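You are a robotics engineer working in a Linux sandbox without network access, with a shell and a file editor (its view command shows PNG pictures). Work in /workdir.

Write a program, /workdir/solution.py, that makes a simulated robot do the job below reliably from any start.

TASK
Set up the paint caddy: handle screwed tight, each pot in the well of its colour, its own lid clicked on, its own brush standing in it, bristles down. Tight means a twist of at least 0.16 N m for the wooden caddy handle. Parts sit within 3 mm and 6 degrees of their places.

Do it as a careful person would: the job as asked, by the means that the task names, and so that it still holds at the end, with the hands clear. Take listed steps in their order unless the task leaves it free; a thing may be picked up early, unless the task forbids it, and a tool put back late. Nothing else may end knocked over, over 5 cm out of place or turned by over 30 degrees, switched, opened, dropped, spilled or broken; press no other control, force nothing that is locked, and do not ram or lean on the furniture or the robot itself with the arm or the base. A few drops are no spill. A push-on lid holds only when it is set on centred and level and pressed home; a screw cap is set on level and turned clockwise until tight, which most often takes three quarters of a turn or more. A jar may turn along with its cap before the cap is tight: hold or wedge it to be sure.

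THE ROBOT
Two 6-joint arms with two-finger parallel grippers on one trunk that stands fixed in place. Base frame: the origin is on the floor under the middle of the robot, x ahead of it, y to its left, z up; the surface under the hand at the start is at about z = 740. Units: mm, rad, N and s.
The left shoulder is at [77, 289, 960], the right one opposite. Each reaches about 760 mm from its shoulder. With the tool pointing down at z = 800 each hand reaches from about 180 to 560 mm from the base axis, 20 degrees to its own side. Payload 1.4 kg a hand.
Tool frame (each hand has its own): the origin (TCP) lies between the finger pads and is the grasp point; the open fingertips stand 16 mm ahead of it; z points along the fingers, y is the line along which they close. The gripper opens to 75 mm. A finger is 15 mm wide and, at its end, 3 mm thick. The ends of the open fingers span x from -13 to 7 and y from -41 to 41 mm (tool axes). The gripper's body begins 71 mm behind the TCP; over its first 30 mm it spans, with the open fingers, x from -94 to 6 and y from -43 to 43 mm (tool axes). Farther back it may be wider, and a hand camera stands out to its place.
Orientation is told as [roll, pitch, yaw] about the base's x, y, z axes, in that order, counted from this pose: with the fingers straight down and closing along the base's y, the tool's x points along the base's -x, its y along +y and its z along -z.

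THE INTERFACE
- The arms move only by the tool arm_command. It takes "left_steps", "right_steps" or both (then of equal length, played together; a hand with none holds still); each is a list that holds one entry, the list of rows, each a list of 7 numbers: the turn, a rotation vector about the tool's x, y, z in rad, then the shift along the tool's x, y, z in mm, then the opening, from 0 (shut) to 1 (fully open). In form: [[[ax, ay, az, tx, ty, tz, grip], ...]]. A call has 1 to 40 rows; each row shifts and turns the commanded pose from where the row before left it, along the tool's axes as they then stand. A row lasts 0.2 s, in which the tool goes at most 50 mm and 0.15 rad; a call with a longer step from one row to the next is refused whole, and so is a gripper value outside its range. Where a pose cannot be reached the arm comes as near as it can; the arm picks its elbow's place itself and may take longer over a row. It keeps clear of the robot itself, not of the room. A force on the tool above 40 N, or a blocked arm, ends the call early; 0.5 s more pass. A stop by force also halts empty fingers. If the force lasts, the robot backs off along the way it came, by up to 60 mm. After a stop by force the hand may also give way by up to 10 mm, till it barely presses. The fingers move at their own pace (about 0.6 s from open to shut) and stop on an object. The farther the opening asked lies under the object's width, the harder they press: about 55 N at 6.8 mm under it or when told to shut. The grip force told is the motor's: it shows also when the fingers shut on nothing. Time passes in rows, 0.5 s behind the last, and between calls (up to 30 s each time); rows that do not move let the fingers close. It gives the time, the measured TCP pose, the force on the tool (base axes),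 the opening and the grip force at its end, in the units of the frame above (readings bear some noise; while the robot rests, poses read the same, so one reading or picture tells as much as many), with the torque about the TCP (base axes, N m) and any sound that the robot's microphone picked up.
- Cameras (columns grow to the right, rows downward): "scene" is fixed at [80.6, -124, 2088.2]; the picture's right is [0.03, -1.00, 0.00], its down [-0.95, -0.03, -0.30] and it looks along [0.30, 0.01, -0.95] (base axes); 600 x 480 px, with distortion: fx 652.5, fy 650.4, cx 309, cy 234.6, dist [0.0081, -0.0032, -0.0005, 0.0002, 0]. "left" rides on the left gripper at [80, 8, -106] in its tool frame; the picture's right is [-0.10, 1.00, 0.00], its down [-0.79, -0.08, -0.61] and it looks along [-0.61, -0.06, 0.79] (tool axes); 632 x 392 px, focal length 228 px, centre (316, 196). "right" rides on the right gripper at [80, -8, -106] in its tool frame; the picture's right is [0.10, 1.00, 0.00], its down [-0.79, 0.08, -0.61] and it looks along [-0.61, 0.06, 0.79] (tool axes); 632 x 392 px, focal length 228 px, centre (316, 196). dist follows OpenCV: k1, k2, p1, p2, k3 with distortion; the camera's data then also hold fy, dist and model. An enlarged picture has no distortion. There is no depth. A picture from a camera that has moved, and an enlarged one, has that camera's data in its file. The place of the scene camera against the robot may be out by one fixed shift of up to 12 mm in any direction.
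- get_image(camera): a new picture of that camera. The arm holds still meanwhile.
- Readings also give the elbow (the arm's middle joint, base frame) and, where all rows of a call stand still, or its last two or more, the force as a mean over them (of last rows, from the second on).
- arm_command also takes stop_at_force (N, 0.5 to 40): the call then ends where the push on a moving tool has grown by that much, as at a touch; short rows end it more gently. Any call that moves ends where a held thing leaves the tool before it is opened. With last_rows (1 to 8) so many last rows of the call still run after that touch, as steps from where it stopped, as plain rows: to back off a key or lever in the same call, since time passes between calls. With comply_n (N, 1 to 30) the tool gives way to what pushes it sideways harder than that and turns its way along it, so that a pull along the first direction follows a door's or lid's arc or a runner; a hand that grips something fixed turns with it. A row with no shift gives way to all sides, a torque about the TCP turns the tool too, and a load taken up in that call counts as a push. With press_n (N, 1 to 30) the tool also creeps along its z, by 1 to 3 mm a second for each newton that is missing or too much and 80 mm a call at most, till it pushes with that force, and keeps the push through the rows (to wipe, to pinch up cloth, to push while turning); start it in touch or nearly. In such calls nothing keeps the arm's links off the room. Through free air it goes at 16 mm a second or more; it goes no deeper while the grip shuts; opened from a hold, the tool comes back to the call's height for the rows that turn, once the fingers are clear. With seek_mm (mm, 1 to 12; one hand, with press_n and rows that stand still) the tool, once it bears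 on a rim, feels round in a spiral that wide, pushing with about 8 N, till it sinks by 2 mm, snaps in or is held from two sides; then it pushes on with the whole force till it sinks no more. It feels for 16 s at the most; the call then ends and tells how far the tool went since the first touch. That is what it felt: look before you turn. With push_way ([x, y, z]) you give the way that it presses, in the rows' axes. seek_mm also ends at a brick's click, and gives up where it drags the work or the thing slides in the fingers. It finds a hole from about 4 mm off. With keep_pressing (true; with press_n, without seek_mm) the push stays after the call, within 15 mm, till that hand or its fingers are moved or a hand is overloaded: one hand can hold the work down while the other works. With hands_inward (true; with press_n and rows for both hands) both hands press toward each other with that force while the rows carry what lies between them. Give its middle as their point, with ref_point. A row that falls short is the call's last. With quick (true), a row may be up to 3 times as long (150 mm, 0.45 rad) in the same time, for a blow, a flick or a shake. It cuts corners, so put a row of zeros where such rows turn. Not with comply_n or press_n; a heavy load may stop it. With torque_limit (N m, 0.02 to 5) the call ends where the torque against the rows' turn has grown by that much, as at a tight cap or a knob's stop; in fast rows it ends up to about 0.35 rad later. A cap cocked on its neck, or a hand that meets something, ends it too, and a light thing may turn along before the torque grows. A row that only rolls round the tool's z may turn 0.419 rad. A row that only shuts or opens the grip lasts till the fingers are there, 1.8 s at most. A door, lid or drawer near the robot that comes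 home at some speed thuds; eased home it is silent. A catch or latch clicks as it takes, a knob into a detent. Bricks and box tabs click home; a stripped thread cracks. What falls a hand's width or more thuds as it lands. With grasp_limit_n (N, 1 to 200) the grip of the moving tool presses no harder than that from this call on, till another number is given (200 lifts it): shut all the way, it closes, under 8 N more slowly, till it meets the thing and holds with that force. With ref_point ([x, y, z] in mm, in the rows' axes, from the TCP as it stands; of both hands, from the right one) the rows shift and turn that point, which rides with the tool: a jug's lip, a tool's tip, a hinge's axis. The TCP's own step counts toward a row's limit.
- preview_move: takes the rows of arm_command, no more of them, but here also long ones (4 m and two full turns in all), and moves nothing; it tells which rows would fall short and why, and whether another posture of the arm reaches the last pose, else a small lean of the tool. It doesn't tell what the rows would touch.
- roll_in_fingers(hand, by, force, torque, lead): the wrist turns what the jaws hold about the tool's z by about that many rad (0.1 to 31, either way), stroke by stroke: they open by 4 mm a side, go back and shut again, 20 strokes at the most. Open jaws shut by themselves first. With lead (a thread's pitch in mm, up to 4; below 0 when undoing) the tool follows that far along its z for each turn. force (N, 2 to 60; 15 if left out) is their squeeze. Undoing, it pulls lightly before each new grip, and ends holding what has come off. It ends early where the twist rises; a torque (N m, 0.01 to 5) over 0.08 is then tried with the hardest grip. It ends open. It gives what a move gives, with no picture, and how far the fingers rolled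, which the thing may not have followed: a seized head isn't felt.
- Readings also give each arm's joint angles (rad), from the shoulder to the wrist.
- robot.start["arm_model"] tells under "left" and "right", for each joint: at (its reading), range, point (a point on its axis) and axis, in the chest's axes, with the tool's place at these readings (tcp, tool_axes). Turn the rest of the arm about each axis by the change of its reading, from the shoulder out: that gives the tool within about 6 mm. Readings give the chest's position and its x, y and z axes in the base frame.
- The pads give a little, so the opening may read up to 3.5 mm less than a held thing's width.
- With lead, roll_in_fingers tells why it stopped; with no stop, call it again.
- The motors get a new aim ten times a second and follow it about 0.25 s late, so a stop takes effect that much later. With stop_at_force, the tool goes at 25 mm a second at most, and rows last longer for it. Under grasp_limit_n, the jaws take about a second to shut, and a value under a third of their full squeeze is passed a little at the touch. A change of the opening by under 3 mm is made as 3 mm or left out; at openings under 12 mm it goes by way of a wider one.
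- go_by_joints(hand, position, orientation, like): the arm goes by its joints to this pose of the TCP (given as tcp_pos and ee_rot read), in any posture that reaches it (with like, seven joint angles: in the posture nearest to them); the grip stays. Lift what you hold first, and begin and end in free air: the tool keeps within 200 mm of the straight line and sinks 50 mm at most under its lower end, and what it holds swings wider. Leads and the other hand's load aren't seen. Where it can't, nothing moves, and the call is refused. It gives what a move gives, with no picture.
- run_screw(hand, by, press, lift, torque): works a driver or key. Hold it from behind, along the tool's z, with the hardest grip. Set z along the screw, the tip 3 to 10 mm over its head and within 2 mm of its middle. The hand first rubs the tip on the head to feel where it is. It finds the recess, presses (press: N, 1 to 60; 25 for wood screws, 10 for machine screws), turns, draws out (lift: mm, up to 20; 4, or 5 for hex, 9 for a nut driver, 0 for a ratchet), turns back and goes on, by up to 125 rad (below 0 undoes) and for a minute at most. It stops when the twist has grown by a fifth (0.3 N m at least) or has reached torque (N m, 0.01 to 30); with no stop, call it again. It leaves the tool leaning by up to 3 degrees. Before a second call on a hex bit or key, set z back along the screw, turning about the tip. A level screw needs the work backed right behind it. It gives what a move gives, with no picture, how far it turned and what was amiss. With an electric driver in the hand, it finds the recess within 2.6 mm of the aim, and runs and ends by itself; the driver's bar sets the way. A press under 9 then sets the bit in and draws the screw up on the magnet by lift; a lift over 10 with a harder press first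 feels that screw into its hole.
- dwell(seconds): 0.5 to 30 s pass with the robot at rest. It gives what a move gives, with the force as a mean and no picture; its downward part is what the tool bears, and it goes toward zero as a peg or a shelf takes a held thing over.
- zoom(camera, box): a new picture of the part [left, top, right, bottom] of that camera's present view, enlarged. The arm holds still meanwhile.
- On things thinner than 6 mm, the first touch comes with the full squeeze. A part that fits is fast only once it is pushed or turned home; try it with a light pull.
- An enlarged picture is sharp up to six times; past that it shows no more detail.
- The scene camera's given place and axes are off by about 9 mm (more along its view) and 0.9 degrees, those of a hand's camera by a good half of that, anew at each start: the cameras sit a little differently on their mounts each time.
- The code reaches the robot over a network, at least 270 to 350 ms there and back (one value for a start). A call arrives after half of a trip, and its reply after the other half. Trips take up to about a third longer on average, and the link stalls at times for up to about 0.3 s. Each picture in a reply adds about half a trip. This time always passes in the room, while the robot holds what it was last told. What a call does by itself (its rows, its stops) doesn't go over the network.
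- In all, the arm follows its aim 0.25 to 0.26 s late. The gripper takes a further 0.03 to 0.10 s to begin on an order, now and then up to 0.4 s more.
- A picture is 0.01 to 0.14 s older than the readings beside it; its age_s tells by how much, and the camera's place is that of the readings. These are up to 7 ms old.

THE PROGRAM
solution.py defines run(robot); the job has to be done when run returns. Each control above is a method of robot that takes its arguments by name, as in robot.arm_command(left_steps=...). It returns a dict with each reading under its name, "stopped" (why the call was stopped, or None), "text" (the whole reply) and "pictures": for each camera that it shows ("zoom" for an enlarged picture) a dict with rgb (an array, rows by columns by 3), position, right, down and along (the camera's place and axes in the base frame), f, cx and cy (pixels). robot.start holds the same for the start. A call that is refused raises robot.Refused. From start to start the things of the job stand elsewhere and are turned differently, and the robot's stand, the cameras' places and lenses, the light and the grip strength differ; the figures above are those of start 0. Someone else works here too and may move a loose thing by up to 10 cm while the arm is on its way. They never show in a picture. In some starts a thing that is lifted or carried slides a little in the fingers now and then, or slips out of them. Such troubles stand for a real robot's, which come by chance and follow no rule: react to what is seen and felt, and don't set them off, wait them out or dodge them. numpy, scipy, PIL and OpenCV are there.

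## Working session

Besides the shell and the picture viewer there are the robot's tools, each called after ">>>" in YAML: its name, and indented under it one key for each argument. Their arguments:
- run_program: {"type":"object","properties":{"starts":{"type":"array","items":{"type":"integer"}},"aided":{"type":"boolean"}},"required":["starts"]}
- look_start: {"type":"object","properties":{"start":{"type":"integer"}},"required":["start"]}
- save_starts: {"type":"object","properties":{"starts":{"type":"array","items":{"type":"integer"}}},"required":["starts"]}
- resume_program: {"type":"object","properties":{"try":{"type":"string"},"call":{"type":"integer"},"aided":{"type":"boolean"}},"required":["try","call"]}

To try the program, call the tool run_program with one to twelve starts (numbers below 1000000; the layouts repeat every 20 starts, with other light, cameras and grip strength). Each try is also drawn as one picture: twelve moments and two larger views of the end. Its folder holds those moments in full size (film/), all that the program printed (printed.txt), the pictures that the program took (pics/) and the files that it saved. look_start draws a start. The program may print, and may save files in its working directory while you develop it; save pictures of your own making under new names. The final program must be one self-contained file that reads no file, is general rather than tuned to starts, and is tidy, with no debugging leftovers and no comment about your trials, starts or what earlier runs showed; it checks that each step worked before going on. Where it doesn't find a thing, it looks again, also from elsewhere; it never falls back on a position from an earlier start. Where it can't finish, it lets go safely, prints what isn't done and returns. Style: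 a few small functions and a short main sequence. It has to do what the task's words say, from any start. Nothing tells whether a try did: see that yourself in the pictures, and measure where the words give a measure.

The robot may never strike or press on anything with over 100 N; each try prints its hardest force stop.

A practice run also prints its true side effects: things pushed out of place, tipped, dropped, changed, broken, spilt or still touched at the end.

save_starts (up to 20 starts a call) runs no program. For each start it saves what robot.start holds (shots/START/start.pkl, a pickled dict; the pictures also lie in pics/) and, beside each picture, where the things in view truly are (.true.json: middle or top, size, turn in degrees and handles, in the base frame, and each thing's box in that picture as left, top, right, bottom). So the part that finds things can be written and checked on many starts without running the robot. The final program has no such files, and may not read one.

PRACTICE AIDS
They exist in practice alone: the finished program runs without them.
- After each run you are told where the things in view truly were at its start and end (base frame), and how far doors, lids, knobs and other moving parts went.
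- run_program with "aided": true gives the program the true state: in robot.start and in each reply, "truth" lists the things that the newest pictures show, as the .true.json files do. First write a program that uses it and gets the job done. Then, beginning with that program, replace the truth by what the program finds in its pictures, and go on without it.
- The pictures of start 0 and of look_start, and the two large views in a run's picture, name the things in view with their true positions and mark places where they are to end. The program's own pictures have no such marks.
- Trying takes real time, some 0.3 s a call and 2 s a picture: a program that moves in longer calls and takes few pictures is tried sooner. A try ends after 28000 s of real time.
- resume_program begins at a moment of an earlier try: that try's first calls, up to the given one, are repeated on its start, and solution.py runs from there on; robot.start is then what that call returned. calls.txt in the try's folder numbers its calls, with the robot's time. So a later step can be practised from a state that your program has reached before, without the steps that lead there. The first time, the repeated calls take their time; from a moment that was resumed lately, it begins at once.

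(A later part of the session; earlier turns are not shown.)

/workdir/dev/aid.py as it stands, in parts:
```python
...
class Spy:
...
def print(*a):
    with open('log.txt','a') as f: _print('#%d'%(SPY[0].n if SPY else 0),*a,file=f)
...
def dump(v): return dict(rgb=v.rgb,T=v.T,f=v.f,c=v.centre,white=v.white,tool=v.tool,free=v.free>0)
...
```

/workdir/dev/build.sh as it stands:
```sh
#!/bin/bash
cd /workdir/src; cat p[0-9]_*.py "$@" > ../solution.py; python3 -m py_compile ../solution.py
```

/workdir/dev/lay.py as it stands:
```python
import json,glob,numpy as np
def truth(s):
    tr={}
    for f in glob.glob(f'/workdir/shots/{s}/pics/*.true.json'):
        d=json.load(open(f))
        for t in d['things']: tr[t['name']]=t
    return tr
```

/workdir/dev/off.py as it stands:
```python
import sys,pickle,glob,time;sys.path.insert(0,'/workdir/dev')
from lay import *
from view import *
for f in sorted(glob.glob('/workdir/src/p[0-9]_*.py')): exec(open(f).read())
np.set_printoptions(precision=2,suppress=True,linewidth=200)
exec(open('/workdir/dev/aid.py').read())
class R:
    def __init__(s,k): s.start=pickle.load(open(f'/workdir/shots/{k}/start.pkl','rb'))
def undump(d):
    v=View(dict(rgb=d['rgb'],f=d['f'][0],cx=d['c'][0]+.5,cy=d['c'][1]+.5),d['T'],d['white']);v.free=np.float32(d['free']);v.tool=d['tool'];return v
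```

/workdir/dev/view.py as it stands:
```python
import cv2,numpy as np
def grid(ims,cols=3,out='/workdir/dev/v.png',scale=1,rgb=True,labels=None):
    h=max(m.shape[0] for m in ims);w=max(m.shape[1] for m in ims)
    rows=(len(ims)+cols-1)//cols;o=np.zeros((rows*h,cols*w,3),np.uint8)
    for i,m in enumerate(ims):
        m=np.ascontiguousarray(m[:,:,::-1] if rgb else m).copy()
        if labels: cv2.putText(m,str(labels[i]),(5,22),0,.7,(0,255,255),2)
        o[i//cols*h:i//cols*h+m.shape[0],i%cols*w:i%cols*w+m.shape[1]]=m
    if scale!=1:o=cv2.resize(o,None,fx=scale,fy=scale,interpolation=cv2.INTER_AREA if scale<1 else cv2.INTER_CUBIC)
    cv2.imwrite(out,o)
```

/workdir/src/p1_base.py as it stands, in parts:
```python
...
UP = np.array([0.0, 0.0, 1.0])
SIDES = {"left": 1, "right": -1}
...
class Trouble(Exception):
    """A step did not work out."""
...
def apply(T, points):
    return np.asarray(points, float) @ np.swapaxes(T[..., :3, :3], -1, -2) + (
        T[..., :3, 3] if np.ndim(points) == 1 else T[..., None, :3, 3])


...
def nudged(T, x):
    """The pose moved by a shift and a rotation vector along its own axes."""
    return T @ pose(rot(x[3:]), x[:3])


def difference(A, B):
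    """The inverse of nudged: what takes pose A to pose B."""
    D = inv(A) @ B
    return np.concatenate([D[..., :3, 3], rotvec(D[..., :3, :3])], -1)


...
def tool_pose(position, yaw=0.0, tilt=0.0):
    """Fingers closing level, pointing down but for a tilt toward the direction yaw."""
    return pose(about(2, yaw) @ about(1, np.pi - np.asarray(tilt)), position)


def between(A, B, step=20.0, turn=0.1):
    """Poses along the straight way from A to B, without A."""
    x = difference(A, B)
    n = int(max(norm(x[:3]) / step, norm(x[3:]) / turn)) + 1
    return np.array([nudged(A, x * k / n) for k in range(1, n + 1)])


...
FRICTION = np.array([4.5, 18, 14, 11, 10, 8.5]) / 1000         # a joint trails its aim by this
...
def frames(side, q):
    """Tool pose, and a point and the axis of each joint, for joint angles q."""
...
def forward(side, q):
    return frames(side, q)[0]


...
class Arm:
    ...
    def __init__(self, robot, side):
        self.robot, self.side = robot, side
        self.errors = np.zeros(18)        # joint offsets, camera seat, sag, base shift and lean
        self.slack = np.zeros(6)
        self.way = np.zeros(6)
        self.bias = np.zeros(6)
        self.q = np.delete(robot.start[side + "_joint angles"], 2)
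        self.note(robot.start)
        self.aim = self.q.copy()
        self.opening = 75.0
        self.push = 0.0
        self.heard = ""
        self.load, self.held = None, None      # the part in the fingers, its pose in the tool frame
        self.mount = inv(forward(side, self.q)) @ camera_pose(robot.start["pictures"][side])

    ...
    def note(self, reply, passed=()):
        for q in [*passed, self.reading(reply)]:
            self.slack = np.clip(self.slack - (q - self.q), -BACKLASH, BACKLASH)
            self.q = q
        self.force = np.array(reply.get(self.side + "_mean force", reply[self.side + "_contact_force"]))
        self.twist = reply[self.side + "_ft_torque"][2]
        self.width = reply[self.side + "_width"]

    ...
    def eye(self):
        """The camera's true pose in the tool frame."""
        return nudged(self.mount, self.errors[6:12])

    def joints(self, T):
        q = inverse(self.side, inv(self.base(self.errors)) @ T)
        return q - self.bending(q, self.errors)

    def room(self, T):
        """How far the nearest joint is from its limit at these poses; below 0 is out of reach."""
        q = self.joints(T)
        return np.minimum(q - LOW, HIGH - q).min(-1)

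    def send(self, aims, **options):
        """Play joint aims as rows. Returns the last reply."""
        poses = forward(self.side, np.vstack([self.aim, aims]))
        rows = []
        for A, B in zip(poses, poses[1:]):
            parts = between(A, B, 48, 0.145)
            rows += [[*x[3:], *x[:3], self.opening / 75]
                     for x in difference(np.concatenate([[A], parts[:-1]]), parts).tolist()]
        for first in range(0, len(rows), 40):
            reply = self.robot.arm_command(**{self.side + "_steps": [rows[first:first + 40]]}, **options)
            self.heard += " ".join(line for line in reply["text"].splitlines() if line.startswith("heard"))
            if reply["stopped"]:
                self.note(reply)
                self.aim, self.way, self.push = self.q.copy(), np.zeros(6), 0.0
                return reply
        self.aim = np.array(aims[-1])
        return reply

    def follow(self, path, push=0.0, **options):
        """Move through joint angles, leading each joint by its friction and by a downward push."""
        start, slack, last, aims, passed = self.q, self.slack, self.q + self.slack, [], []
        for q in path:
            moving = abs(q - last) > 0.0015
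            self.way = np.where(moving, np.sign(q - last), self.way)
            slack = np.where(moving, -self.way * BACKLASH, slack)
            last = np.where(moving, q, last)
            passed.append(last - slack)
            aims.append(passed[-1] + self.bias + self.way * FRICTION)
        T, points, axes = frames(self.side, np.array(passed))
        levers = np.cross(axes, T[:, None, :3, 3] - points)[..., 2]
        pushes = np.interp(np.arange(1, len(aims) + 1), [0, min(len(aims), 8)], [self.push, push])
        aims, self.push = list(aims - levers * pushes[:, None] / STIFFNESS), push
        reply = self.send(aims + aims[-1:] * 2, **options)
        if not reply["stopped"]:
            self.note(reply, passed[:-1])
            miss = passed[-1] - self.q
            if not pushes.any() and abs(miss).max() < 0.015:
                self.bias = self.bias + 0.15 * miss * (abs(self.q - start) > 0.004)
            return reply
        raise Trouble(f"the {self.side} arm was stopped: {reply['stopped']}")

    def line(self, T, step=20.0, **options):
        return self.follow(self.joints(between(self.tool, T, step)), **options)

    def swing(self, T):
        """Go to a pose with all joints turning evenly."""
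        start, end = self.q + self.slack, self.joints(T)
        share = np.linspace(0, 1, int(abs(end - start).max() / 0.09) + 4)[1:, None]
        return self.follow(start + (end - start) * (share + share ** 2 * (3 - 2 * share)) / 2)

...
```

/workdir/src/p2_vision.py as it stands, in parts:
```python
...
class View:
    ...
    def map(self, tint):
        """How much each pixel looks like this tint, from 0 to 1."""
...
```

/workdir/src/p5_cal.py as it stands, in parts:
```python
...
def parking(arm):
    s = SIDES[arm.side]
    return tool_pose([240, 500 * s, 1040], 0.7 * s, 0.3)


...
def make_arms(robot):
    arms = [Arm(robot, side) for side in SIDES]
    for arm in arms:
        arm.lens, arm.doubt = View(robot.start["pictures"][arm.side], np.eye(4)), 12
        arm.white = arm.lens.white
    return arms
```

```bash
cd /workdir; python3 - <<'E'
p='src/p1_base.py';s=open(p).read()
old=s[s.index("    def send(self, aims"):s.index("    def follow(self")]
new='''    def send(self, aims, **options):
        """Play joint aims as rows of round numbers, each making up for the rounding of the last."""
        rows = []
        for goal in forward(self.side, np.array(aims)):
            for T in between(self.commanded, goal, 47, 0.143):
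                x = difference(self.commanded, T)
                x = np.r_[x[:3].round(1), x[3:].round(3)]
                self.commanded = nudged(self.commanded, x)
                rows.append([*x[3:].tolist(), *x[:3].tolist(), self.opening / 75])
        for first in range(0, len(rows), 40):
            reply = self.robot.arm_command(**{self.side + "_steps": [rows[first:first + 40]]}, **options)
            self.heard += " ".join(line for line in reply["text"].splitlines() if line.startswith("heard"))
            if reply["stopped"]:
                self.note(reply)
                self.rest()
                raise Trouble(f"the {self.side} arm was stopped: {reply['stopped']}")
        self.aim = np.array(aims[-1])
        return reply

    def rest(self):
        self.aim, self.way, self.push = self.q.copy(), np.zeros(6), 0.0
        self.commanded = forward(self.side, self.q)

'''
s=s.replace(old,new)
s=s.replace('''        self.aim = self.q.copy()
        self.opening = 75.0
        self.push = 0.0
''','''        self.rest()
        self.opening = 75.0
''').replace('''        self.way = np.zeros(6)
        self.bias''','''        self.bias''')
old=s[s.index("        reply = self.send(aims + aims[-1:] * 2"):s.index("    def line(self")]
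new='''        self.note(self.send(aims + aims[-1:] * 2, **options), passed[:-1])
        miss = passed[-1] - self.q
        if not pushes.any() and abs(miss).max() < 0.015:
            self.bias = self.bias + 0.15 * miss * (abs(self.q - start) > 0.004)

'''
s=s.replace(old,new)
open(p,'w').write(s)
E
cat > dev/e11.py <<'E'

def run(robot):
    robot=Spy(robot);arms=make_arms(robot);log=[];rng=np.random.default_rng(0);E=np.eye(6)
    for a in arms: a.swing(parking(a))
    for a in arms:
        s=SIDES[a.side]
        def go(aims,way=None):
            aims=list(aims)
            if way is not None: aims+=[aims[-1]-E[5]*way[5]*.02,aims[-1]]
            a.note(a.send(aims+[aims[-1]]*2))
        for k in range(30):
            while 1:
                T=tool_pose([rng.uniform(260,620),s*rng.uniform(-50,450),rng.uniform(925,950)],rng.uniform(-1.2,1.2),rng.uniform(0,1))
                if a.room(T)>.1 and (T@a.eye)[2,3]>950 and (T@a.eye)[0,3]>190: break
            q0=a.joints(T);a.swing(T)
            d=rng.choice([-1,1],6)
            for sg in (1,-1):
                go([q0-sg*d*.03,q0-sg*d*.06,q0-sg*d*.06]);go(np.linspace(q0-sg*d*.06,q0,(4,11)[k%2])[1:],sg*d)
                q1=a.q.copy();a.note(robot.dwell(seconds=3))
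                log.append((a.side,k,q0,sg*d,q1,a.q.copy()))
        a.swing(parking(a))
    pickle.dump(log,open('log.pkl','wb'))
E
dev/build.sh ../dev/aid.py ../dev/e11.py
cat > dev/fr4.py <<'E'
exec(open('/workdir/dev/off.py').read())
np.set_printoptions(precision=1)
for f in sorted(glob.glob('/workdir/runs/'+sys.argv[1]+'*/log.pkl')):
  log=pickle.load(open(f,'rb'))
  for side in SIDES:
    L=[l for l in log if l[0]==side];q=np.array([l[2] for l in L]);w=np.array([l[3] for l in L]);lag=(q-np.array([l[4] for l in L]))*1000
    creep=(np.array([l[5]-l[4] for l in L])*w*1000)
    F=(lag[::2]*w[::2]+lag[1::2]*w[1::2])/2;B=(lag[::2]+lag[1::2])/2
    T,P,A=frames(side,q[::2]);lever=(np.cross(apply(T,[-35,0,-100])[:,None]-P,-UP)*A).sum(-1)
    print(f.split('/')[3],side,'F',F.mean(0),'sd',F.std(0),'fast-slow',F[::2].mean(0)-F[1::2].mean(0),'\n    B',B.mean(0),'sd',B.std(0),'creep',creep.mean(0),creep.std(0))
    for j in range(6):
        X=np.c_[np.ones(len(F)),abs(lever[:,j])/100];c=np.linalg.lstsq(X,F[:,j],rcond=None)[0]
        X2=np.c_[np.ones(len(F)),lever[:,j]/100];c2=np.linalg.lstsq(X2,B[:,j],rcond=None)[0]
        print('      ',j,'lever',lever[:,j].mean().round(),lever[:,j].std().round(),'F',c,(F[:,j]-X@c).std().round(1),'B',c2,(B[:,j]-X2@c2).std().round(1))
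E
```

```text
(no output)
```

>>> run_program:
  starts: [22,43]
  aided: true

```text
start 22: the program ran to its end; ended at 1301 s after 424 calls; force stops 0; side effects: none; picture: runs/021_start22/film.png
truly, at the start (base frame, mm): paint caddy middle [472.0, 36.0, 764.0], turned -92.0 degrees; red paint pot middle [529.0, 262.0, 771.0], turned -19.0 degrees; red chubby brush middle [433.0, -250.0, 822.0], turned -78.0 degrees; yellow paint pot middle [520.0, 428.0, 771.0], turned 75.0 degrees; yellow chubby brush middle [442.0, -295.0, 822.0], turned -78.0 degrees; green paint pot middle [652.0, 279.0, 771.0], turned -166.0 degrees; green chubby brush middle [452.0, -340.0, 822.0], turned -78.0 degrees; blue paint pot middle [612.0, 116.0, 771.0], turned 43.0 degrees; blue chubby brush middle [423.0, -205.0, 822.0], turned -78.0 degrees; wooden caddy handle middle [273.0, 174.0, 757.0], turned -115.0 degrees; red funnel lid middle [331.0, -96.0, 751.0], turned -93.0 degrees; yellow funnel lid middle [435.0, 363.0, 751.0], turned 174.0 degrees; green funnel lid middle [365.0, 170.0, 751.0], turned 73.0 degrees; blue funnel lid middle [598.0, -60.0, 751.0], turned 64.0 degrees; brush block middle [438.0, -273.0, 764.0], turned -78.0 degrees
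truly, at the end (base frame, mm): paint caddy middle [472.0, 36.0, 764.0], turned -92.0 degrees; red paint pot middle [529.0, 262.0, 771.0], turned -19.0 degrees; red chubby brush middle [433.0, -250.0, 822.0], turned -78.0 degrees; yellow paint pot middle [520.0, 428.0, 771.0], turned 75.0 degrees; yellow chubby brush middle [442.0, -295.0, 822.0], turned -78.0 degrees; green paint pot middle [652.0, 279.0, 771.0], turned -166.0 degrees; green chubby brush middle [452.0, -340.0, 822.0], turned -78.0 degrees; blue paint pot middle [612.0, 116.0, 771.0], turned 43.0 degrees; blue chubby brush middle [423.0, -205.0, 822.0], turned -78.0 degrees; wooden caddy handle middle [273.0, 174.0, 757.0], turned -115.0 degrees; red funnel lid middle [331.0, -96.0, 751.0], turned -93.0 degrees; yellow funnel lid middle [435.0, 363.0, 751.0], turned 174.0 degrees; green funnel lid middle [365.0, 170.0, 751.0], turned 73.0 degrees; blue funnel lid middle [598.0, -60.0, 751.0], turned 64.0 degrees; brush block middle [438.0, -273.0, 764.0], turned -78.0 degrees

start 43: the program ran to its end; ended at 1299 s after 424 calls; force stops 0; side effects: none; picture: runs/021_start43/film.png
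truly, at the start (base frame, mm): paint caddy middle [493.0, 29.0, 764.0], turned -87.0 degrees; red paint pot middle [330.0, 402.0, 771.0], turned 50.0 degrees; red chubby brush middle [532.0, -258.0, 822.0], turned -69.0 degrees; yellow paint pot middle [579.0, 453.0, 771.0], turned -60.0 degrees; yellow chubby brush middle [549.0, -301.0, 822.0], turned -69.0 degrees; green paint pot middle [277.0, 184.0, 771.0], turned 11.0 degrees; green chubby brush middle [565.0, -344.0, 822.0], turned -69.0 degrees; blue paint pot middle [586.0, 273.0, 771.0], turned 176.0 degrees; blue chubby brush middle [516.0, -215.0, 822.0], turned -69.0 degrees; wooden caddy handle middle [638.0, -109.0, 757.0], turned -54.0 degrees; red funnel lid middle [309.0, -100.0, 751.0], turned 134.0 degrees; yellow funnel lid middle [473.0, 262.0, 751.0], turned 53.0 degrees; green funnel lid middle [425.0, -205.0, 751.0], turned 43.0 degrees; blue funnel lid middle [371.0, 135.0, 751.0], turned -137.0 degrees; brush block middle [541.0, -280.0, 764.0], turned -69.0 degrees
truly, at the end (base frame, mm): paint caddy middle [493.0, 29.0, 764.0], turned -87.0 degrees; red paint pot middle [330.0, 402.0, 771.0], turned 50.0 degrees; red chubby brush middle [532.0, -258.0, 822.0], turned -69.0 degrees; yellow paint pot middle [579.0, 453.0, 771.0], turned -60.0 degrees; yellow chubby brush middle [549.0, -301.0, 822.0], turned -69.0 degrees; green paint pot middle [277.0, 184.0, 771.0], turned 11.0 degrees; green chubby brush middle [565.0, -344.0, 822.0], turned -69.0 degrees; blue paint pot middle [586.0, 273.0, 771.0], turned 176.0 degrees; blue chubby brush middle [516.0, -215.0, 822.0], turned -69.0 degrees; wooden caddy handle middle [638.0, -109.0, 757.0], turned -54.0 degrees; red funnel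 lid middle [309.0, -100.0, 751.0], turned 134.0 degrees; yellow funnel lid middle [473.0, 262.0, 751.0], turned 53.0 degrees; green funnel lid middle [425.0, -205.0, 751.0], turned 43.0 degrees; blue funnel lid middle [371.0, 135.0, 751.0], turned -137.0 degrees
```

```bash
cd /workdir; cat runs/021*/log.txt; python3 dev/fr4.py 021
```

```text
021_start22 left F [ 6.2 18.8 14.9 13.2  9.3  9.7] sd [1.1 4.9 2.7 3.  1.5 2. ] fast-slow [-1.2 -1.3  0.2 -0.8  1.   0.4] 
    B [ 0.3 -1.  -5.9  2.8  0.6  0.5] sd [1.1 2.4 2.9 2.6 2.  1.7] creep [0.5 0.5 1.6 0.1 0.1 0.7] [0.4 1.  1.5 1.5 1.  1.1]
       0 lever 0.0 0.0 F [6.2 0. ] 1.1 B [0.3 0. ] 1.1
       1 lever 370.0 85.0 F [-1.2  5.4] 1.7 B [ 3.8 -1.3] 2.2
       2 lever 293.0 28.0 F [10.1  1.6] 2.6 B [-1.3 -1.6] 2.9
       3 lever 43.0 29.0 F [11.  5.] 2.6 B [ 2.8 -0. ] 2.6
       4 lever -2.0 13.0 F [ 7.9 13.7] 1.1 B [ 0.5 -8.5] 1.7
       5 lever -0.0 0.0 F [  10.2 -948.8] 2.0 B [   0.4 -774.4] 1.7
021_start22 right F [ 6.2 17.4 14.1  9.9  9.5 11.8] sd [1.2 5.1 4.2 3.5 2.3 1.9] fast-slow [-0.7  2.4 -0.1  2.   0.1  1. ] 
    B [ 0.3 -3.1 -2.2 -1.2 -0.4 -1.9] sd [1.5 2.6 3.4 3.  2.4 2.2] creep [0.5 0.7 1.  0.4 0.1 0.6] [0.5 0.7 1.1 1.4 0.9 1.7]
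       0 lever 0.0 0.0 F [6.2 0. ] 1.2 B [0.3 0. ] 1.5
       1 lever 349.0 76.0 F [-4.   6.1] 2.2 B [ 1.9 -1.4] 2.4
       2 lever 286.0 24.0 F [-2.   5.6] 4.0 B [-2.7  0.2] 3.4
       3 lever 37.0 26.0 F [6.5 9.1] 2.6 B [-0.9 -0.9] 3.0
       4 lever 2.0 15.0 F [ 8.2 12.4] 1.9 B [-0.2 -8.7] 1.9
       5 lever 0.0 0.0 F [ 11.7 159.1] 1.9 B [  -1.8 -718.1] 2.2
021_start43 left F [ 5.1 19.6 13.6 12.7 11.3 10.8] sd [1.1 4.5 2.9 2.6 1.6 2.3] fast-slow [-0.6 -1.5 -1.4 -1.2  0.2  0.1] 
    B [-0.1 -2.  -4.6  1.4  0.7  0.4] sd [1.1 2.5 3.2 2.5 1.8 1.7] creep [ 0.4  0.7  1.2 -0.   0.2  0.6] [0.5 0.9 1.5 1.4 1.1 1.2]
       0 lever 0.0 0.0 F [5.1 0. ] 1.1 B [-0.1  0. ] 1.1
       1 lever 370.0 85.0 F [1.5 4.9] 1.8 B [ 1.5 -1. ] 2.3
       2 lever 293.0 28.0 F [16.  -0.8] 2.9 B [ 4.6 -3.2] 3.1
       3 lever 43.0 29.0 F [9.8 6.5] 1.9 B [0.  3.2] 2.3
       4 lever -2.0 13.0 F [10.5  7.5] 1.5 B [ 0.6 -3.4] 1.8
       5 lever -0.0 0.0 F [ 10.5 546.7] 2.3 B [  0.4 273.9] 1.7
021_start43 right F [ 5.8 18.9 14.4 10.9  9.4  8.9] sd [1.3 4.8 3.7 2.8 2.3 2.8] fast-slow [-0.6  0.9 -1.2  2.  -1.1  0.2] 
    B [ 0.4 -3.6 -1.1 -0.2  1.3 -1. ] sd [1.  1.5 3.  2.6 1.7 2.4] creep [0.6 0.6 1.3 0.1 0.3 0.2] [0.6 0.8 1.3 1.2 1.3 1.2]
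       0 lever 0.0 0.0 F [5.8 0. ] 1.3 B [0.4 0. ] 1.0
       1 lever 349.0 76.0 F [-0.6  5.6] 2.3 B [-1.9 -0.5] 1.4
       2 lever 286.0 24.0 F [4.  3.6] 3.6 B [ 5.6 -2.3] 3.0
       3 lever 37.0 26.0 F [8.  7.9] 1.9 B [-0.6  0.8] 2.6
       4 lever 2.0 15.0 F [ 7.7 15.5] 1.6 B [ 1.4 -6.3] 1.4
       5 lever 0.0 0.0 F [   9.1 -385.8] 2.8 B [  -1.  -987.5] 2.3cat: 'runs/021*/log.txt': No such file or directory
```

```bash
cd /workdir; cat > dev/fr5.py <<'E'
exec(open('/workdir/dev/off.py').read())
np.set_printoptions(precision=2)
D=[]
for f in sorted(glob.glob('/workdir/runs/'+sys.argv[1]+'*/log.pkl')):
  log=pickle.load(open(f,'rb'))
  for side in SIDES:
    L=[l for l in log if l[0]==side];q=np.array([l[2] for l in L]);w=np.array([l[3] for l in L]);lag=(q-np.array([l[4] for l in L]))*1000
    T,P,A=frames(side,q);lever=(np.cross(apply(T,[-35,0,-100])[:,None]-P,-UP)*A).sum(-1)
    J=np.cross(A,T[:,None,:3,3]-P)/1000
    el=(np.cross(P[:,2:3]-P,-UP)*A).sum(-1)
    D.append((w,lag,lever,J,el,A))
def tcp(r,J,A):
    e=(r[...,None]*J).sum(1);return np.sqrt((e**2).mean(0)),np.percentile(norm(e[:,:2],axis=1),90).round(2),np.sqrt((((r[...,None]*A).sum(1))**2).mean(0))
cat=lambda k:np.concatenate([d[k] for d in D])
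w,lag,lever,J,el,A=map(cat,range(6));arm=np.concatenate([[i]*len(d[0]) for i,d in enumerate(D)]);I=np.eye(len(D))[arm]
r=lag-w*FRICTION*1000;print('old',tcp(r,J,A))
for name in ('pooled','pooled+el','bias','bias+F'):
    r=np.zeros_like(lag)
    for j in range(6):
        X=[w[:,j],w[:,j]*abs(lever[:,j])/100*(0<j<5),lever[:,j]/100*(0<j<5)]
        if name!='pooled' and j==1: X+=[w[:,j]*el[:,j]/100,el[:,j]/100]
        X=np.column_stack(X)
        if 'bias' in name: X=np.c_[X,I]
        if '+F' in name: X=np.c_[X,I*w[:,j:j+1]]
        c=np.linalg.solve(X.T@X+.01*np.eye(X.shape[1]),X.T@lag[:,j]);r[:,j]=lag[:,j]-X@c
        if name in('pooled','pooled+el'): print('   ',j,c)
    print(name,r.std(0),tcp(r,J,A))
print(np.corrcoef(r.T))
E
python3 dev/fr5.py 021
```

```text
old (array([1.28, 0.92, 2.81]), np.float64(2.42), array([3.92, 7.5 , 4.09]))
    0 [5.81 0.   0.  ]
    1 [-0.93  5.45 -0.69]
    2 [ 7.94  2.18 -1.2 ]
    3 [8.68 7.42 1.63]
    4 [ 8.58 12.4  -6.75]
    5 [10.28  0.    0.  ]
pooled [1.73 3.21 4.98 4.01 2.56 3.38] (array([0.92, 0.67, 1.12]), np.float64(1.74), array([2.66, 3.8 , 3.11]))
    0 [5.81 0.   0.  ]
    1 [ 6.13  2.96 -0.57  2.71 -0.54]
    2 [ 7.94  2.18 -1.2 ]
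    3 [8.68 7.42 1.63]
    4 [ 8.58 12.4  -6.75]
    5 [10.28  0.    0.  ]
pooled+el [1.73 3.12 4.98 4.01 2.56 3.38] (array([0.92, 0.67, 1.12]), np.float64(1.75), array([2.65, 3.79, 3.11]))
bias [1.72 2.91 4.61 3.71 2.49 3.24] (array([0.89, 0.66, 1.12]), np.float64(1.65), array([2.47, 3.67, 2.91]))
bias+F [1.66 2.85 4.59 3.55 2.34 3.04] (array([0.82, 0.61, 1.06]), np.float64(1.52), array([2.27, 3.4 , 2.79]))
[[ 1.   -0.02  0.01 -0.    0.46  0.41]
 [-0.02  1.   -0.64  0.47 -0.1   0.01]
 [ 0.01 -0.64  1.   -0.64 -0.01  0.04]
 [-0.    0.47 -0.64  1.   -0.05 -0.05]
 [ 0.46 -0.1  -0.01 -0.05  1.    0.4 ]
 [ 0.41  0.01  0.04 -0.05  0.4   1.  ]]
```

```bash
cd /workdir; cat > dev/e11.py <<'E'

def run(robot):
    robot=Spy(robot);arms=make_arms(robot);logs=[[] for _ in range(4)];rng=np.random.default_rng(0);E=np.eye(6)
    for a in arms: a.swing(parking(a))
    for a in arms:
        s=SIDES[a.side]
        def go(aims): a.note(a.send(list(aims)))
        for k in range(14):
            while 1:
                T=tool_pose([rng.uniform(260,620),s*rng.uniform(-50,450),rng.uniform(925,950)],rng.uniform(-1.2,1.2),rng.uniform(0,1))
                if a.room(T)>.1 and (T@a.eye)[2,3]>950 and (T@a.eye)[0,3]>190: break
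            q0=a.joints(T);a.swing(T)
            d=rng.choice([-1,1],6)
            for m in range(4):
              for sg in (1,-1):
                w=sg*d;b=q0-E[5]*w[5]*.02
                path=[q0-w*.03,q0-w*.06,q0-w*.06]+list(np.linspace(q0-w*.06,q0,7)[1:])
                go(path+[[q0]*2,[b,q0,q0,q0],[b,q0]*5+[q0]*2,[q0-E[5]*w[5]*.06,q0]*3+[q0]*2][m])
                logs[m].append((a.side,k,q0,w,a.q.copy(),a.q.copy()))
        a.swing(parking(a))
    pickle.dump(logs,open('logs.pkl','wb'))
E
dev/build.sh ../dev/aid.py ../dev/e11.py
cat > dev/fr6.py <<'E'
exec(open('/workdir/dev/off.py').read())
np.set_printoptions(precision=2)
logs=pickle.load(open(glob.glob('/workdir/runs/'+sys.argv[1]+'*/logs.pkl')[0],'rb'))
for log in logs:
    D=[]
    for side in SIDES:
        L=[l for l in log if l[0]==side];q=np.array([l[2] for l in L]);w=np.array([l[3] for l in L]);lag=(q-np.array([l[4] for l in L]))*1000
        T,P,A=frames(side,q);lever=(np.cross(apply(T,[-35,0,-100])[:,None]-P,-UP)*A).sum(-1)
        D.append((w,lag,lever,np.cross(A,T[:,None,:3,3]-P)/1000,A))
    w,lag,lever,J,A=(np.concatenate([d[k] for d in D]) for k in range(5));r=np.zeros_like(lag);C=[]
    for j in range(6):
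        X=np.column_stack([w[:,j],w[:,j]*abs(lever[:,j])/100*(0<j<5),lever[:,j]/100*(0<j<5)])
        c=np.linalg.solve(X.T@X+.01*np.eye(3),X.T@lag[:,j]);r[:,j]=lag[:,j]-X@c;C.append(c)
    e=(r[...,None]*J).sum(1);print(r.std(0),np.sqrt((e**2).mean(0)),np.sqrt((((r[...,None]*A).sum(1))**2).mean(0)));print(np.array(C).T)
E
```

```text
(no output)
```

>>> run_program:
  starts: [45]
  aided: true

```text
start 45: the program ran to its end; ended at 1000 s after 256 calls; force stops 0; side effects: none; picture: runs/022_start45/film.png
truly, at the start (base frame, mm): paint caddy middle [471.0, 58.0, 764.0], turned 91.0 degrees; red paint pot middle [268.0, 303.0, 771.0], turned -165.0 degrees; red chubby brush middle [545.0, -282.0, 822.0], turned -83.0 degrees; yellow paint pot middle [597.0, 525.0, 771.0], turned -129.0 degrees; yellow chubby brush middle [551.0, -328.0, 822.0], turned -83.0 degrees; green paint pot middle [541.0, 395.0, 771.0], turned 57.0 degrees; green chubby brush middle [556.0, -373.0, 822.0], turned -83.0 degrees; blue paint pot middle [360.0, 160.0, 771.0], turned 112.0 degrees; blue chubby brush middle [539.0, -236.0, 822.0], turned -83.0 degrees; wooden caddy handle middle [342.0, -117.0, 757.0], turned -107.0 degrees; red funnel lid middle [633.0, -154.0, 751.0], turned 1.0 degrees; yellow funnel lid middle [425.0, 289.0, 751.0], turned 175.0 degrees; green funnel lid middle [435.0, -255.0, 751.0], turned -9.0 degrees; blue funnel lid middle [624.0, 167.0, 751.0], turned 104.0 degrees; brush block middle [548.0, -305.0, 764.0], turned -83.0 degrees
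truly, at the end (base frame, mm): paint caddy middle [471.0, 58.0, 764.0], turned 91.0 degrees; red paint pot middle [268.0, 303.0, 771.0], turned -165.0 degrees; red chubby brush middle [545.0, -286.0, 823.0], turned -82.0 degrees; yellow paint pot middle [597.0, 525.0, 771.0], turned -129.0 degrees; yellow chubby brush middle [551.0, -328.0, 822.0], turned -83.0 degrees; green paint pot middle [541.0, 395.0, 771.0], turned 57.0 degrees; green chubby brush middle [556.0, -373.0, 822.0], turned -83.0 degrees; blue paint pot middle [360.0, 160.0, 771.0], turned 112.0 degrees; blue chubby brush middle [535.0, -239.0, 822.0], turned -82.0 degrees; wooden caddy handle middle [342.0, -117.0, 757.0], turned -107.0 degrees; red funnel lid middle [633.0, -154.0, 751.0], turned 1.0 degrees; yellow funnel lid middle [425.0, 289.0, 751.0], turned 175.0 degrees; green funnel lid middle [435.0, -255.0, 751.0], turned -9.0 degrees; blue funnel lid middle [624.0, 167.0, 751.0], turned 104.0 degrees
```

```bash
cd /workdir; python3 dev/fr6.py 022
```

```text
[1.88 4.97 6.98 5.45 3.46 4.53] [0.91 0.61 1.12] [3.92 3.73 4.43]
[[  6.28   0.62  13.7   12.01  11.27   9.92]
 [  0.     5.19   0.85   3.46  23.03   0.  ]
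 [  0.    -0.    -2.41   3.98 -12.26   0.  ]]
[1.64 3.83 6.43 5.04 3.69 4.5 ] [1.13 0.57 1.5 ] [3.7  5.21 4.44]
[[ 6.18 -0.23  8.79  9.19 10.07 10.43]
 [ 0.    4.88  1.76  5.58 18.5   0.  ]
 [ 0.   -0.16 -2.24  3.78 -8.18  0.  ]]
[1.73 4.12 6.38 5.36 3.36 4.01] [1.21 0.62 1.46] [3.28 5.84 3.96]
[[ 5.48  0.54  8.51  8.29  9.29 10.48]
 [ 0.    4.49  1.05  3.78  9.67  0.  ]
 [ 0.   -0.2  -2.3   2.48 -9.99  0.  ]]
[1.58 4.5  6.2  4.84 3.33 4.22] [1.2  0.54 1.68] [3.3  5.95 4.3 ]
[[ 5.89 -0.62  4.3   8.57  9.95 11.  ]
 [ 0.    4.82  2.64  4.86  9.53  0.  ]
 [ 0.   -0.21 -1.91  3.48 -9.73  0.  ]]
```

```bash
cd /workdir; ls; ls src dev; wc -l src/*.py dev/*.py; cat dev/build.sh; cat src/p1_base.py
```

```text
__pycache__
dev
pics
runs
shots
solution.py
src
src_old1
start0
dev:
aid.py
build.sh
e1.py
e10.py
e11.py
e2.py
e3.py
e4.py
e5.py
e6.py
e7.py
e8.py
e9.py
err.py
fitall.py
fr.py
fr2.py
fr3.py
fr4.py
fr5.py
fr6.py
intr.py
k.py
kin.py
lay.py
m.py
mont0.png
mont1.png
mont2.png
mont3.png
obs1.pkl
obs21.pkl
obs41.pkl
off.py
pl.py
prof.py
rect.py
show.py
sv.py
t.py
v.png
view.py
vis.py

src:
p1_base.py
p2_vision.py
p3_things.py
p4_world.py
p5_cal.py
p5_survey.py
p6_moves.py
p7_steps.py
p8_main.py
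   272 src/p1_base.py
   152 src/p2_vision.py
   149 src/p3_things.py
    82 src/p4_world.py
   151 src/p5_cal.py
   117 src/p5_survey.py
   155 src/p6_moves.py
   255 src/p7_steps.py
    13 src/p8_main.py
    57 dev/aid.py
    28 dev/e1.py
    11 dev/e10.py
    21 dev/e11.py
    40 dev/e2.py
    20 dev/e3.py
    22 dev/e4.py
    19 dev/e5.py
    16 dev/e6.py
    23 dev/e7.py
    38 dev/e8.py
    24 dev/e9.py
    36 dev/err.py
    18 dev/fitall.py
    22 dev/fr.py
     8 dev/fr2.py
    20 dev/fr3.py
    14 dev/fr4.py
    28 dev/fr5.py
    14 dev/fr6.py
    25 dev/intr.py
    17 dev/k.py
    63 dev/kin.py
     7 dev/lay.py
    17 dev/m.py
    10 dev/off.py
    17 dev/pl.py
    15 dev/prof.py
    20 dev/rect.py
     7 dev/show.py
    14 dev/sv.py
     7 dev/t.py
    10 dev/view.py
    85 dev/vis.py
  2139 total
#!/bin/bash
cd /workdir/src; cat p[0-9]_*.py "$@" > ../solution.py; python3 -m py_compile ../solution.py
"""Set up the paint caddy: handle, pots, lids, brushes.

Each arm first calibrates itself on the caddy. Parts are found by fitting their outlines in the
hand cameras' pictures, moved with planned tilted grasps, and checked after every step.
Units: mm, rad, N. Poses are 4 x 4 matrices in the base frame.
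"""
from collections import namedtuple
from itertools import product

import cv2
import numpy as np
from numpy.linalg import inv, norm
from scipy.ndimage import uniform_filter1d
from scipy.spatial.transform import Rotation

TABLE = 740.0
UP = np.array([0.0, 0.0, 1.0])
SIDES = {"left": 1, "right": -1}
COLOURS = ("red", "yellow", "green", "blue")


class Trouble(Exception):
    """A step did not work out."""


# ---------------------------------------------------------------- geometry

def rot(vector):
    return Rotation.from_rotvec(np.array(vector, float)).as_matrix()


def rotvec(matrix):
    return Rotation.from_matrix(matrix).as_rotvec()


def about(axis, angle):
    """Rotation matrices about x (0), y (1) or z (2) for an array of angles."""
    i, j = (axis + 1) % 3, (axis + 2) % 3
    R = np.zeros(np.shape(angle) + (3, 3))
    R[..., axis, axis] = 1
    R[..., i, i] = R[..., j, j] = np.cos(angle)
    R[..., j, i] = np.sin(angle)
    R[..., i, j] = -np.sin(angle)
    return R


def pose(R=np.eye(3), p=(0, 0, 0)):
    T = np.zeros(np.broadcast_shapes(np.shape(R)[:-2], np.shape(p)[:-1]) + (4, 4))
    T[..., :3, :3], T[..., :3, 3], T[..., 3, 3] = R, p, 1
    return T


def apply(T, points):
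    return np.asarray(points, float) @ np.swapaxes(T[..., :3, :3], -1, -2) + (
        T[..., :3, 3] if np.ndim(points) == 1 else T[..., None, :3, 3])


def shifted(T, offset):
    return pose(T[..., :3, :3], T[..., :3, 3] + offset)


def nudged(T, x):
    """The pose moved by a shift and a rotation vector along its own axes."""
    return T @ pose(rot(x[3:]), x[:3])


def difference(A, B):
    """The inverse of nudged: what takes pose A to pose B."""
    D = inv(A) @ B
    return np.concatenate([D[..., :3, 3], rotvec(D[..., :3, :3])], -1)


def unit(v):
    return v / np.maximum(norm(v, axis=-1, keepdims=True), 1e-9)


def tool_pose(position, yaw=0.0, tilt=0.0):
    """Fingers closing level, pointing down but for a tilt toward the direction yaw."""
    return pose(about(2, yaw) @ about(1, np.pi - np.asarray(tilt)), position)


def between(A, B, step=20.0, turn=0.1):
    """Poses along the straight way from A to B, without A."""
    x = difference(A, B)
    n = int(max(norm(x[:3]) / step, norm(x[3:]) / turn)) + 1
    return np.array([nudged(A, x * k / n) for k in range(1, n + 1)])


def jacobian(f, x, steps):
    value = f(x)
    return value, np.column_stack([(f(x + d) - value) / d.sum() for d in np.diag(steps)])


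# ---------------------------------------------------------------- the arms

LOW = np.array([-2.5, -1.45, 0.5, -1.48, 0.15, -2.0])
HIGH = np.array([2.9, 2.0, 2.95, 1.48, 3.0, 2.0])
WRIST = np.array([-44.0, 0.0, -166.3])                         # in the tool frame

FRICTION = np.array([4.5, 18, 14, 11, 10, 8.5]) / 1000         # a joint trails its aim by this
STIFFNESS = np.array([80, 80, 80, 10, 10, 10]) * 1000.0        # N mm per rad
BACKLASH = np.radians([0.15, 0.08, 0.03, 0.05, 0.12, 0.05])
SAG = np.radians([0, 1.2, 0.6, 4.5, 5.5, 0]) / 1000            # per mm of the hand's lever


def frames(side, q):
    """Tool pose, and a point and the axis of each joint, for joint angles q."""
    s = SIDES[side]
    q = np.moveaxis(np.asarray(q, float), -1, 0)
    links = [about(2, -s * q[0])]
    for axis, angle in ((1, q[1]), (1, q[2]), (1, q[3]), (0, -s * q[4]), (1, q[5])):
        links.append(links[-1] @ about(axis, angle))
    points = [np.broadcast_to([60.0, 300.0 * s, 960.0], q.shape[1:] + (3,))]
    for R, length in zip(links, ([20, 0, 0], [0, 0, 264], [-60, 0, 245], [0, 0, 74], [0, 0, 0])):
        points.append(points[-1] + R @ np.array(length, float))
    axes = [R[..., k] * sign for R, k, sign in zip(links, (2, 1, 1, 1, 0, 1), (-s, 1, 1, 1, -s, 1))]
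    R = links[-1] @ about(0, s * np.pi / 2)
    return pose(R, points[-1] - R @ WRIST), np.stack(points, -2), np.stack(axes, -2)


def forward(side, q):
    return frames(side, q)[0]


def inverse(side, T):
    """Joint angles for tool poses; the elbow comes out straight where they are too far."""
    s = SIDES[side]
    x, y, height = np.moveaxis(apply(T, WRIST) - [60, 300 * s, 960], -1, 0)
    swing = np.arctan2(y, x)
    R = about(2, -swing) @ T[..., :3, :3]
    pitch = np.arctan2(R[..., 0, 2], R[..., 2, 2]) % (2 * np.pi)
    yaw = np.arccos(np.clip(-s * R[..., 1, 2], -1, 1))
    rest = about(0, s * yaw) @ about(1, -pitch) @ R
    out, up = np.hypot(x, y) - 20 - 74 * np.sin(pitch), height - 74 * np.cos(pitch)
    fore = np.hypot(60, 245)
    bend = np.arccos(np.clip((out ** 2 + up ** 2 - 264 ** 2 - fore ** 2) / (528 * fore), -1, 1))
    lift = np.arctan2(out, up) - np.arctan2(fore * np.sin(bend), 264 + fore * np.cos(bend))
    elbow = bend + np.arctan2(60, 245)
    roll = np.arctan2(-rest[..., 2, 0], rest[..., 0, 0])
    return np.stack([-s * swing, lift, elbow, pitch - lift - elbow, yaw, roll], -1)


class Arm:
    """One arm, moved by true poses: offsets, sag, backlash and friction are allowed for."""

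    def __init__(self, robot, side):
        self.robot, self.side = robot, side
        self.errors = np.zeros(18)        # joint offsets, camera seat, sag, base shift and lean
        self.slack = np.zeros(6)
        self.bias = np.zeros(6)
        self.q = np.delete(robot.start[side + "_joint angles"], 2)
        self.note(robot.start)
        self.rest()
        self.opening = 75.0
        self.heard = ""
        self.load, self.held = None, None      # the part in the fingers, its pose in the tool frame
        self.mount = inv(forward(side, self.q)) @ camera_pose(robot.start["pictures"][side])

    def reading(self, reply):
        R = Rotation.from_euler("xyz", reply[self.side + "_ee_rot"]).as_matrix() @ about(1, np.pi)
        return inverse(self.side, pose(R, reply[self.side + "_tcp_pos"]))

    def note(self, reply, passed=()):
        for q in [*passed, self.reading(reply)]:
            self.slack = np.clip(self.slack - (q - self.q), -BACKLASH, BACKLASH)
            self.q = q
        self.force = np.array(reply.get(self.side + "_mean force", reply[self.side + "_contact_force"]))
        self.twist = reply[self.side + "_ft_torque"][2]
        self.width = reply[self.side + "_width"]

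    def bending(self, q, errors):
        """True joint angles less their readings, backlash aside."""
        T, points, axes = frames(self.side, q)
        lever = np.cross(apply(T, [-35, 0, -100])[..., None, :] - points, -UP)
        return errors[:6] + SAG * (1 + errors[12]) * (lever * axes).sum(-1)

    def base(self, errors):
        shoulder = pose(p=[60, 300 * SIDES[self.side], 960])
        return nudged(shoulder, [*errors[13:], 0]) @ inv(shoulder)

    def at(self, q, errors=None):
        """The tool's true pose at these joint readings."""
        errors = self.errors if errors is None else errors
        return self.base(errors) @ forward(self.side, q + self.bending(q, errors))

    @property
    def tool(self):
        return self.at(self.q + self.slack)

    @property
    def eye(self):
        """The camera's true pose in the tool frame."""
        return nudged(self.mount, self.errors[6:12])

    def joints(self, T):
        q = inverse(self.side, inv(self.base(self.errors)) @ T)
        return q - self.bending(q, self.errors)

    def room(self, T):
        """How far the nearest joint is from its limit at these poses; below 0 is out of reach."""
        q = self.joints(T)
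        return np.minimum(q - LOW, HIGH - q).min(-1)

    def send(self, aims, **options):
        """Play joint aims as rows of round numbers, each making up for the rounding of the last."""
        rows = []
        for goal in forward(self.side, np.array(aims)):
            for T in between(self.commanded, goal, 47, 0.143):
                x = difference(self.commanded, T)
                x = np.r_[x[:3].round(1), x[3:].round(3)]
                self.commanded = nudged(self.commanded, x)
                rows.append([*x[3:].tolist(), *x[:3].tolist(), self.opening / 75])
        for first in range(0, len(rows), 40):
            reply = self.robot.arm_command(**{self.side + "_steps": [rows[first:first + 40]]}, **options)
            self.heard += " ".join(line for line in reply["text"].splitlines() if line.startswith("heard"))
            if reply["stopped"]:
                self.note(reply)
                self.rest()
                raise Trouble(f"the {self.side} arm was stopped: {reply['stopped']}")
        self.aim = np.array(aims[-1])
        return reply

    def rest(self):
        self.aim, self.way, self.push = self.q.copy(), np.zeros(6), 0.0
        self.commanded = forward(self.side, self.q)

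    def follow(self, path, push=0.0, **options):
        """Move through joint angles, leading each joint by its friction and by a downward push."""
        start, slack, last, aims, passed = self.q, self.slack, self.q + self.slack, [], []
        for q in path:
            moving = abs(q - last) > 0.0015
            self.way = np.where(moving, np.sign(q - last), self.way)
            slack = np.where(moving, -self.way * BACKLASH, slack)
            last = np.where(moving, q, last)
            passed.append(last - slack)
            aims.append(passed[-1] + self.bias + self.way * FRICTION)
        T, points, axes = frames(self.side, np.array(passed))
        levers = np.cross(axes, T[:, None, :3, 3] - points)[..., 2]
        pushes = np.interp(np.arange(1, len(aims) + 1), [0, min(len(aims), 8)], [self.push, push])
        aims, self.push = list(aims - levers * pushes[:, None] / STIFFNESS), push
        self.note(self.send(aims + aims[-1:] * 2, **options), passed[:-1])
        miss = passed[-1] - self.q
        if not pushes.any() and abs(miss).max() < 0.015:
            self.bias = self.bias + 0.15 * miss * (abs(self.q - start) > 0.004)

    def line(self, T, step=20.0, **options):
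        return self.follow(self.joints(between(self.tool, T, step)), **options)

    def swing(self, T):
        """Go to a pose with all joints turning evenly."""
        start, end = self.q + self.slack, self.joints(T)
        share = np.linspace(0, 1, int(abs(end - start).max() / 0.09) + 4)[1:, None]
        return self.follow(start + (end - start) * (share + share ** 2 * (3 - 2 * share)) / 2)

    def settle(self, T, within=1.0):
        for _ in range(3):
            self.line(T, 3)
            if norm(self.tool[:2, 3] - T[:2, 3]) < within:
                break

    def press(self, T, push):
        """Stay over T at the present height, pushing down."""
        self.follow(self.joints(np.array([shifted(T, UP * (self.tool[2, 3] - T[2, 3]))] * 4)), push)

    def grip(self, opening, **options):
        self.opening = float(np.clip(opening, 0, 75))
        self.note(self.send([self.aim] * 2, **options))


def camera_pose(picture):
    axes = np.column_stack([picture[k] for k in ("right", "down", "along")])
    return pose(Rotation.from_matrix(axes).as_matrix(), picture["position"])
```

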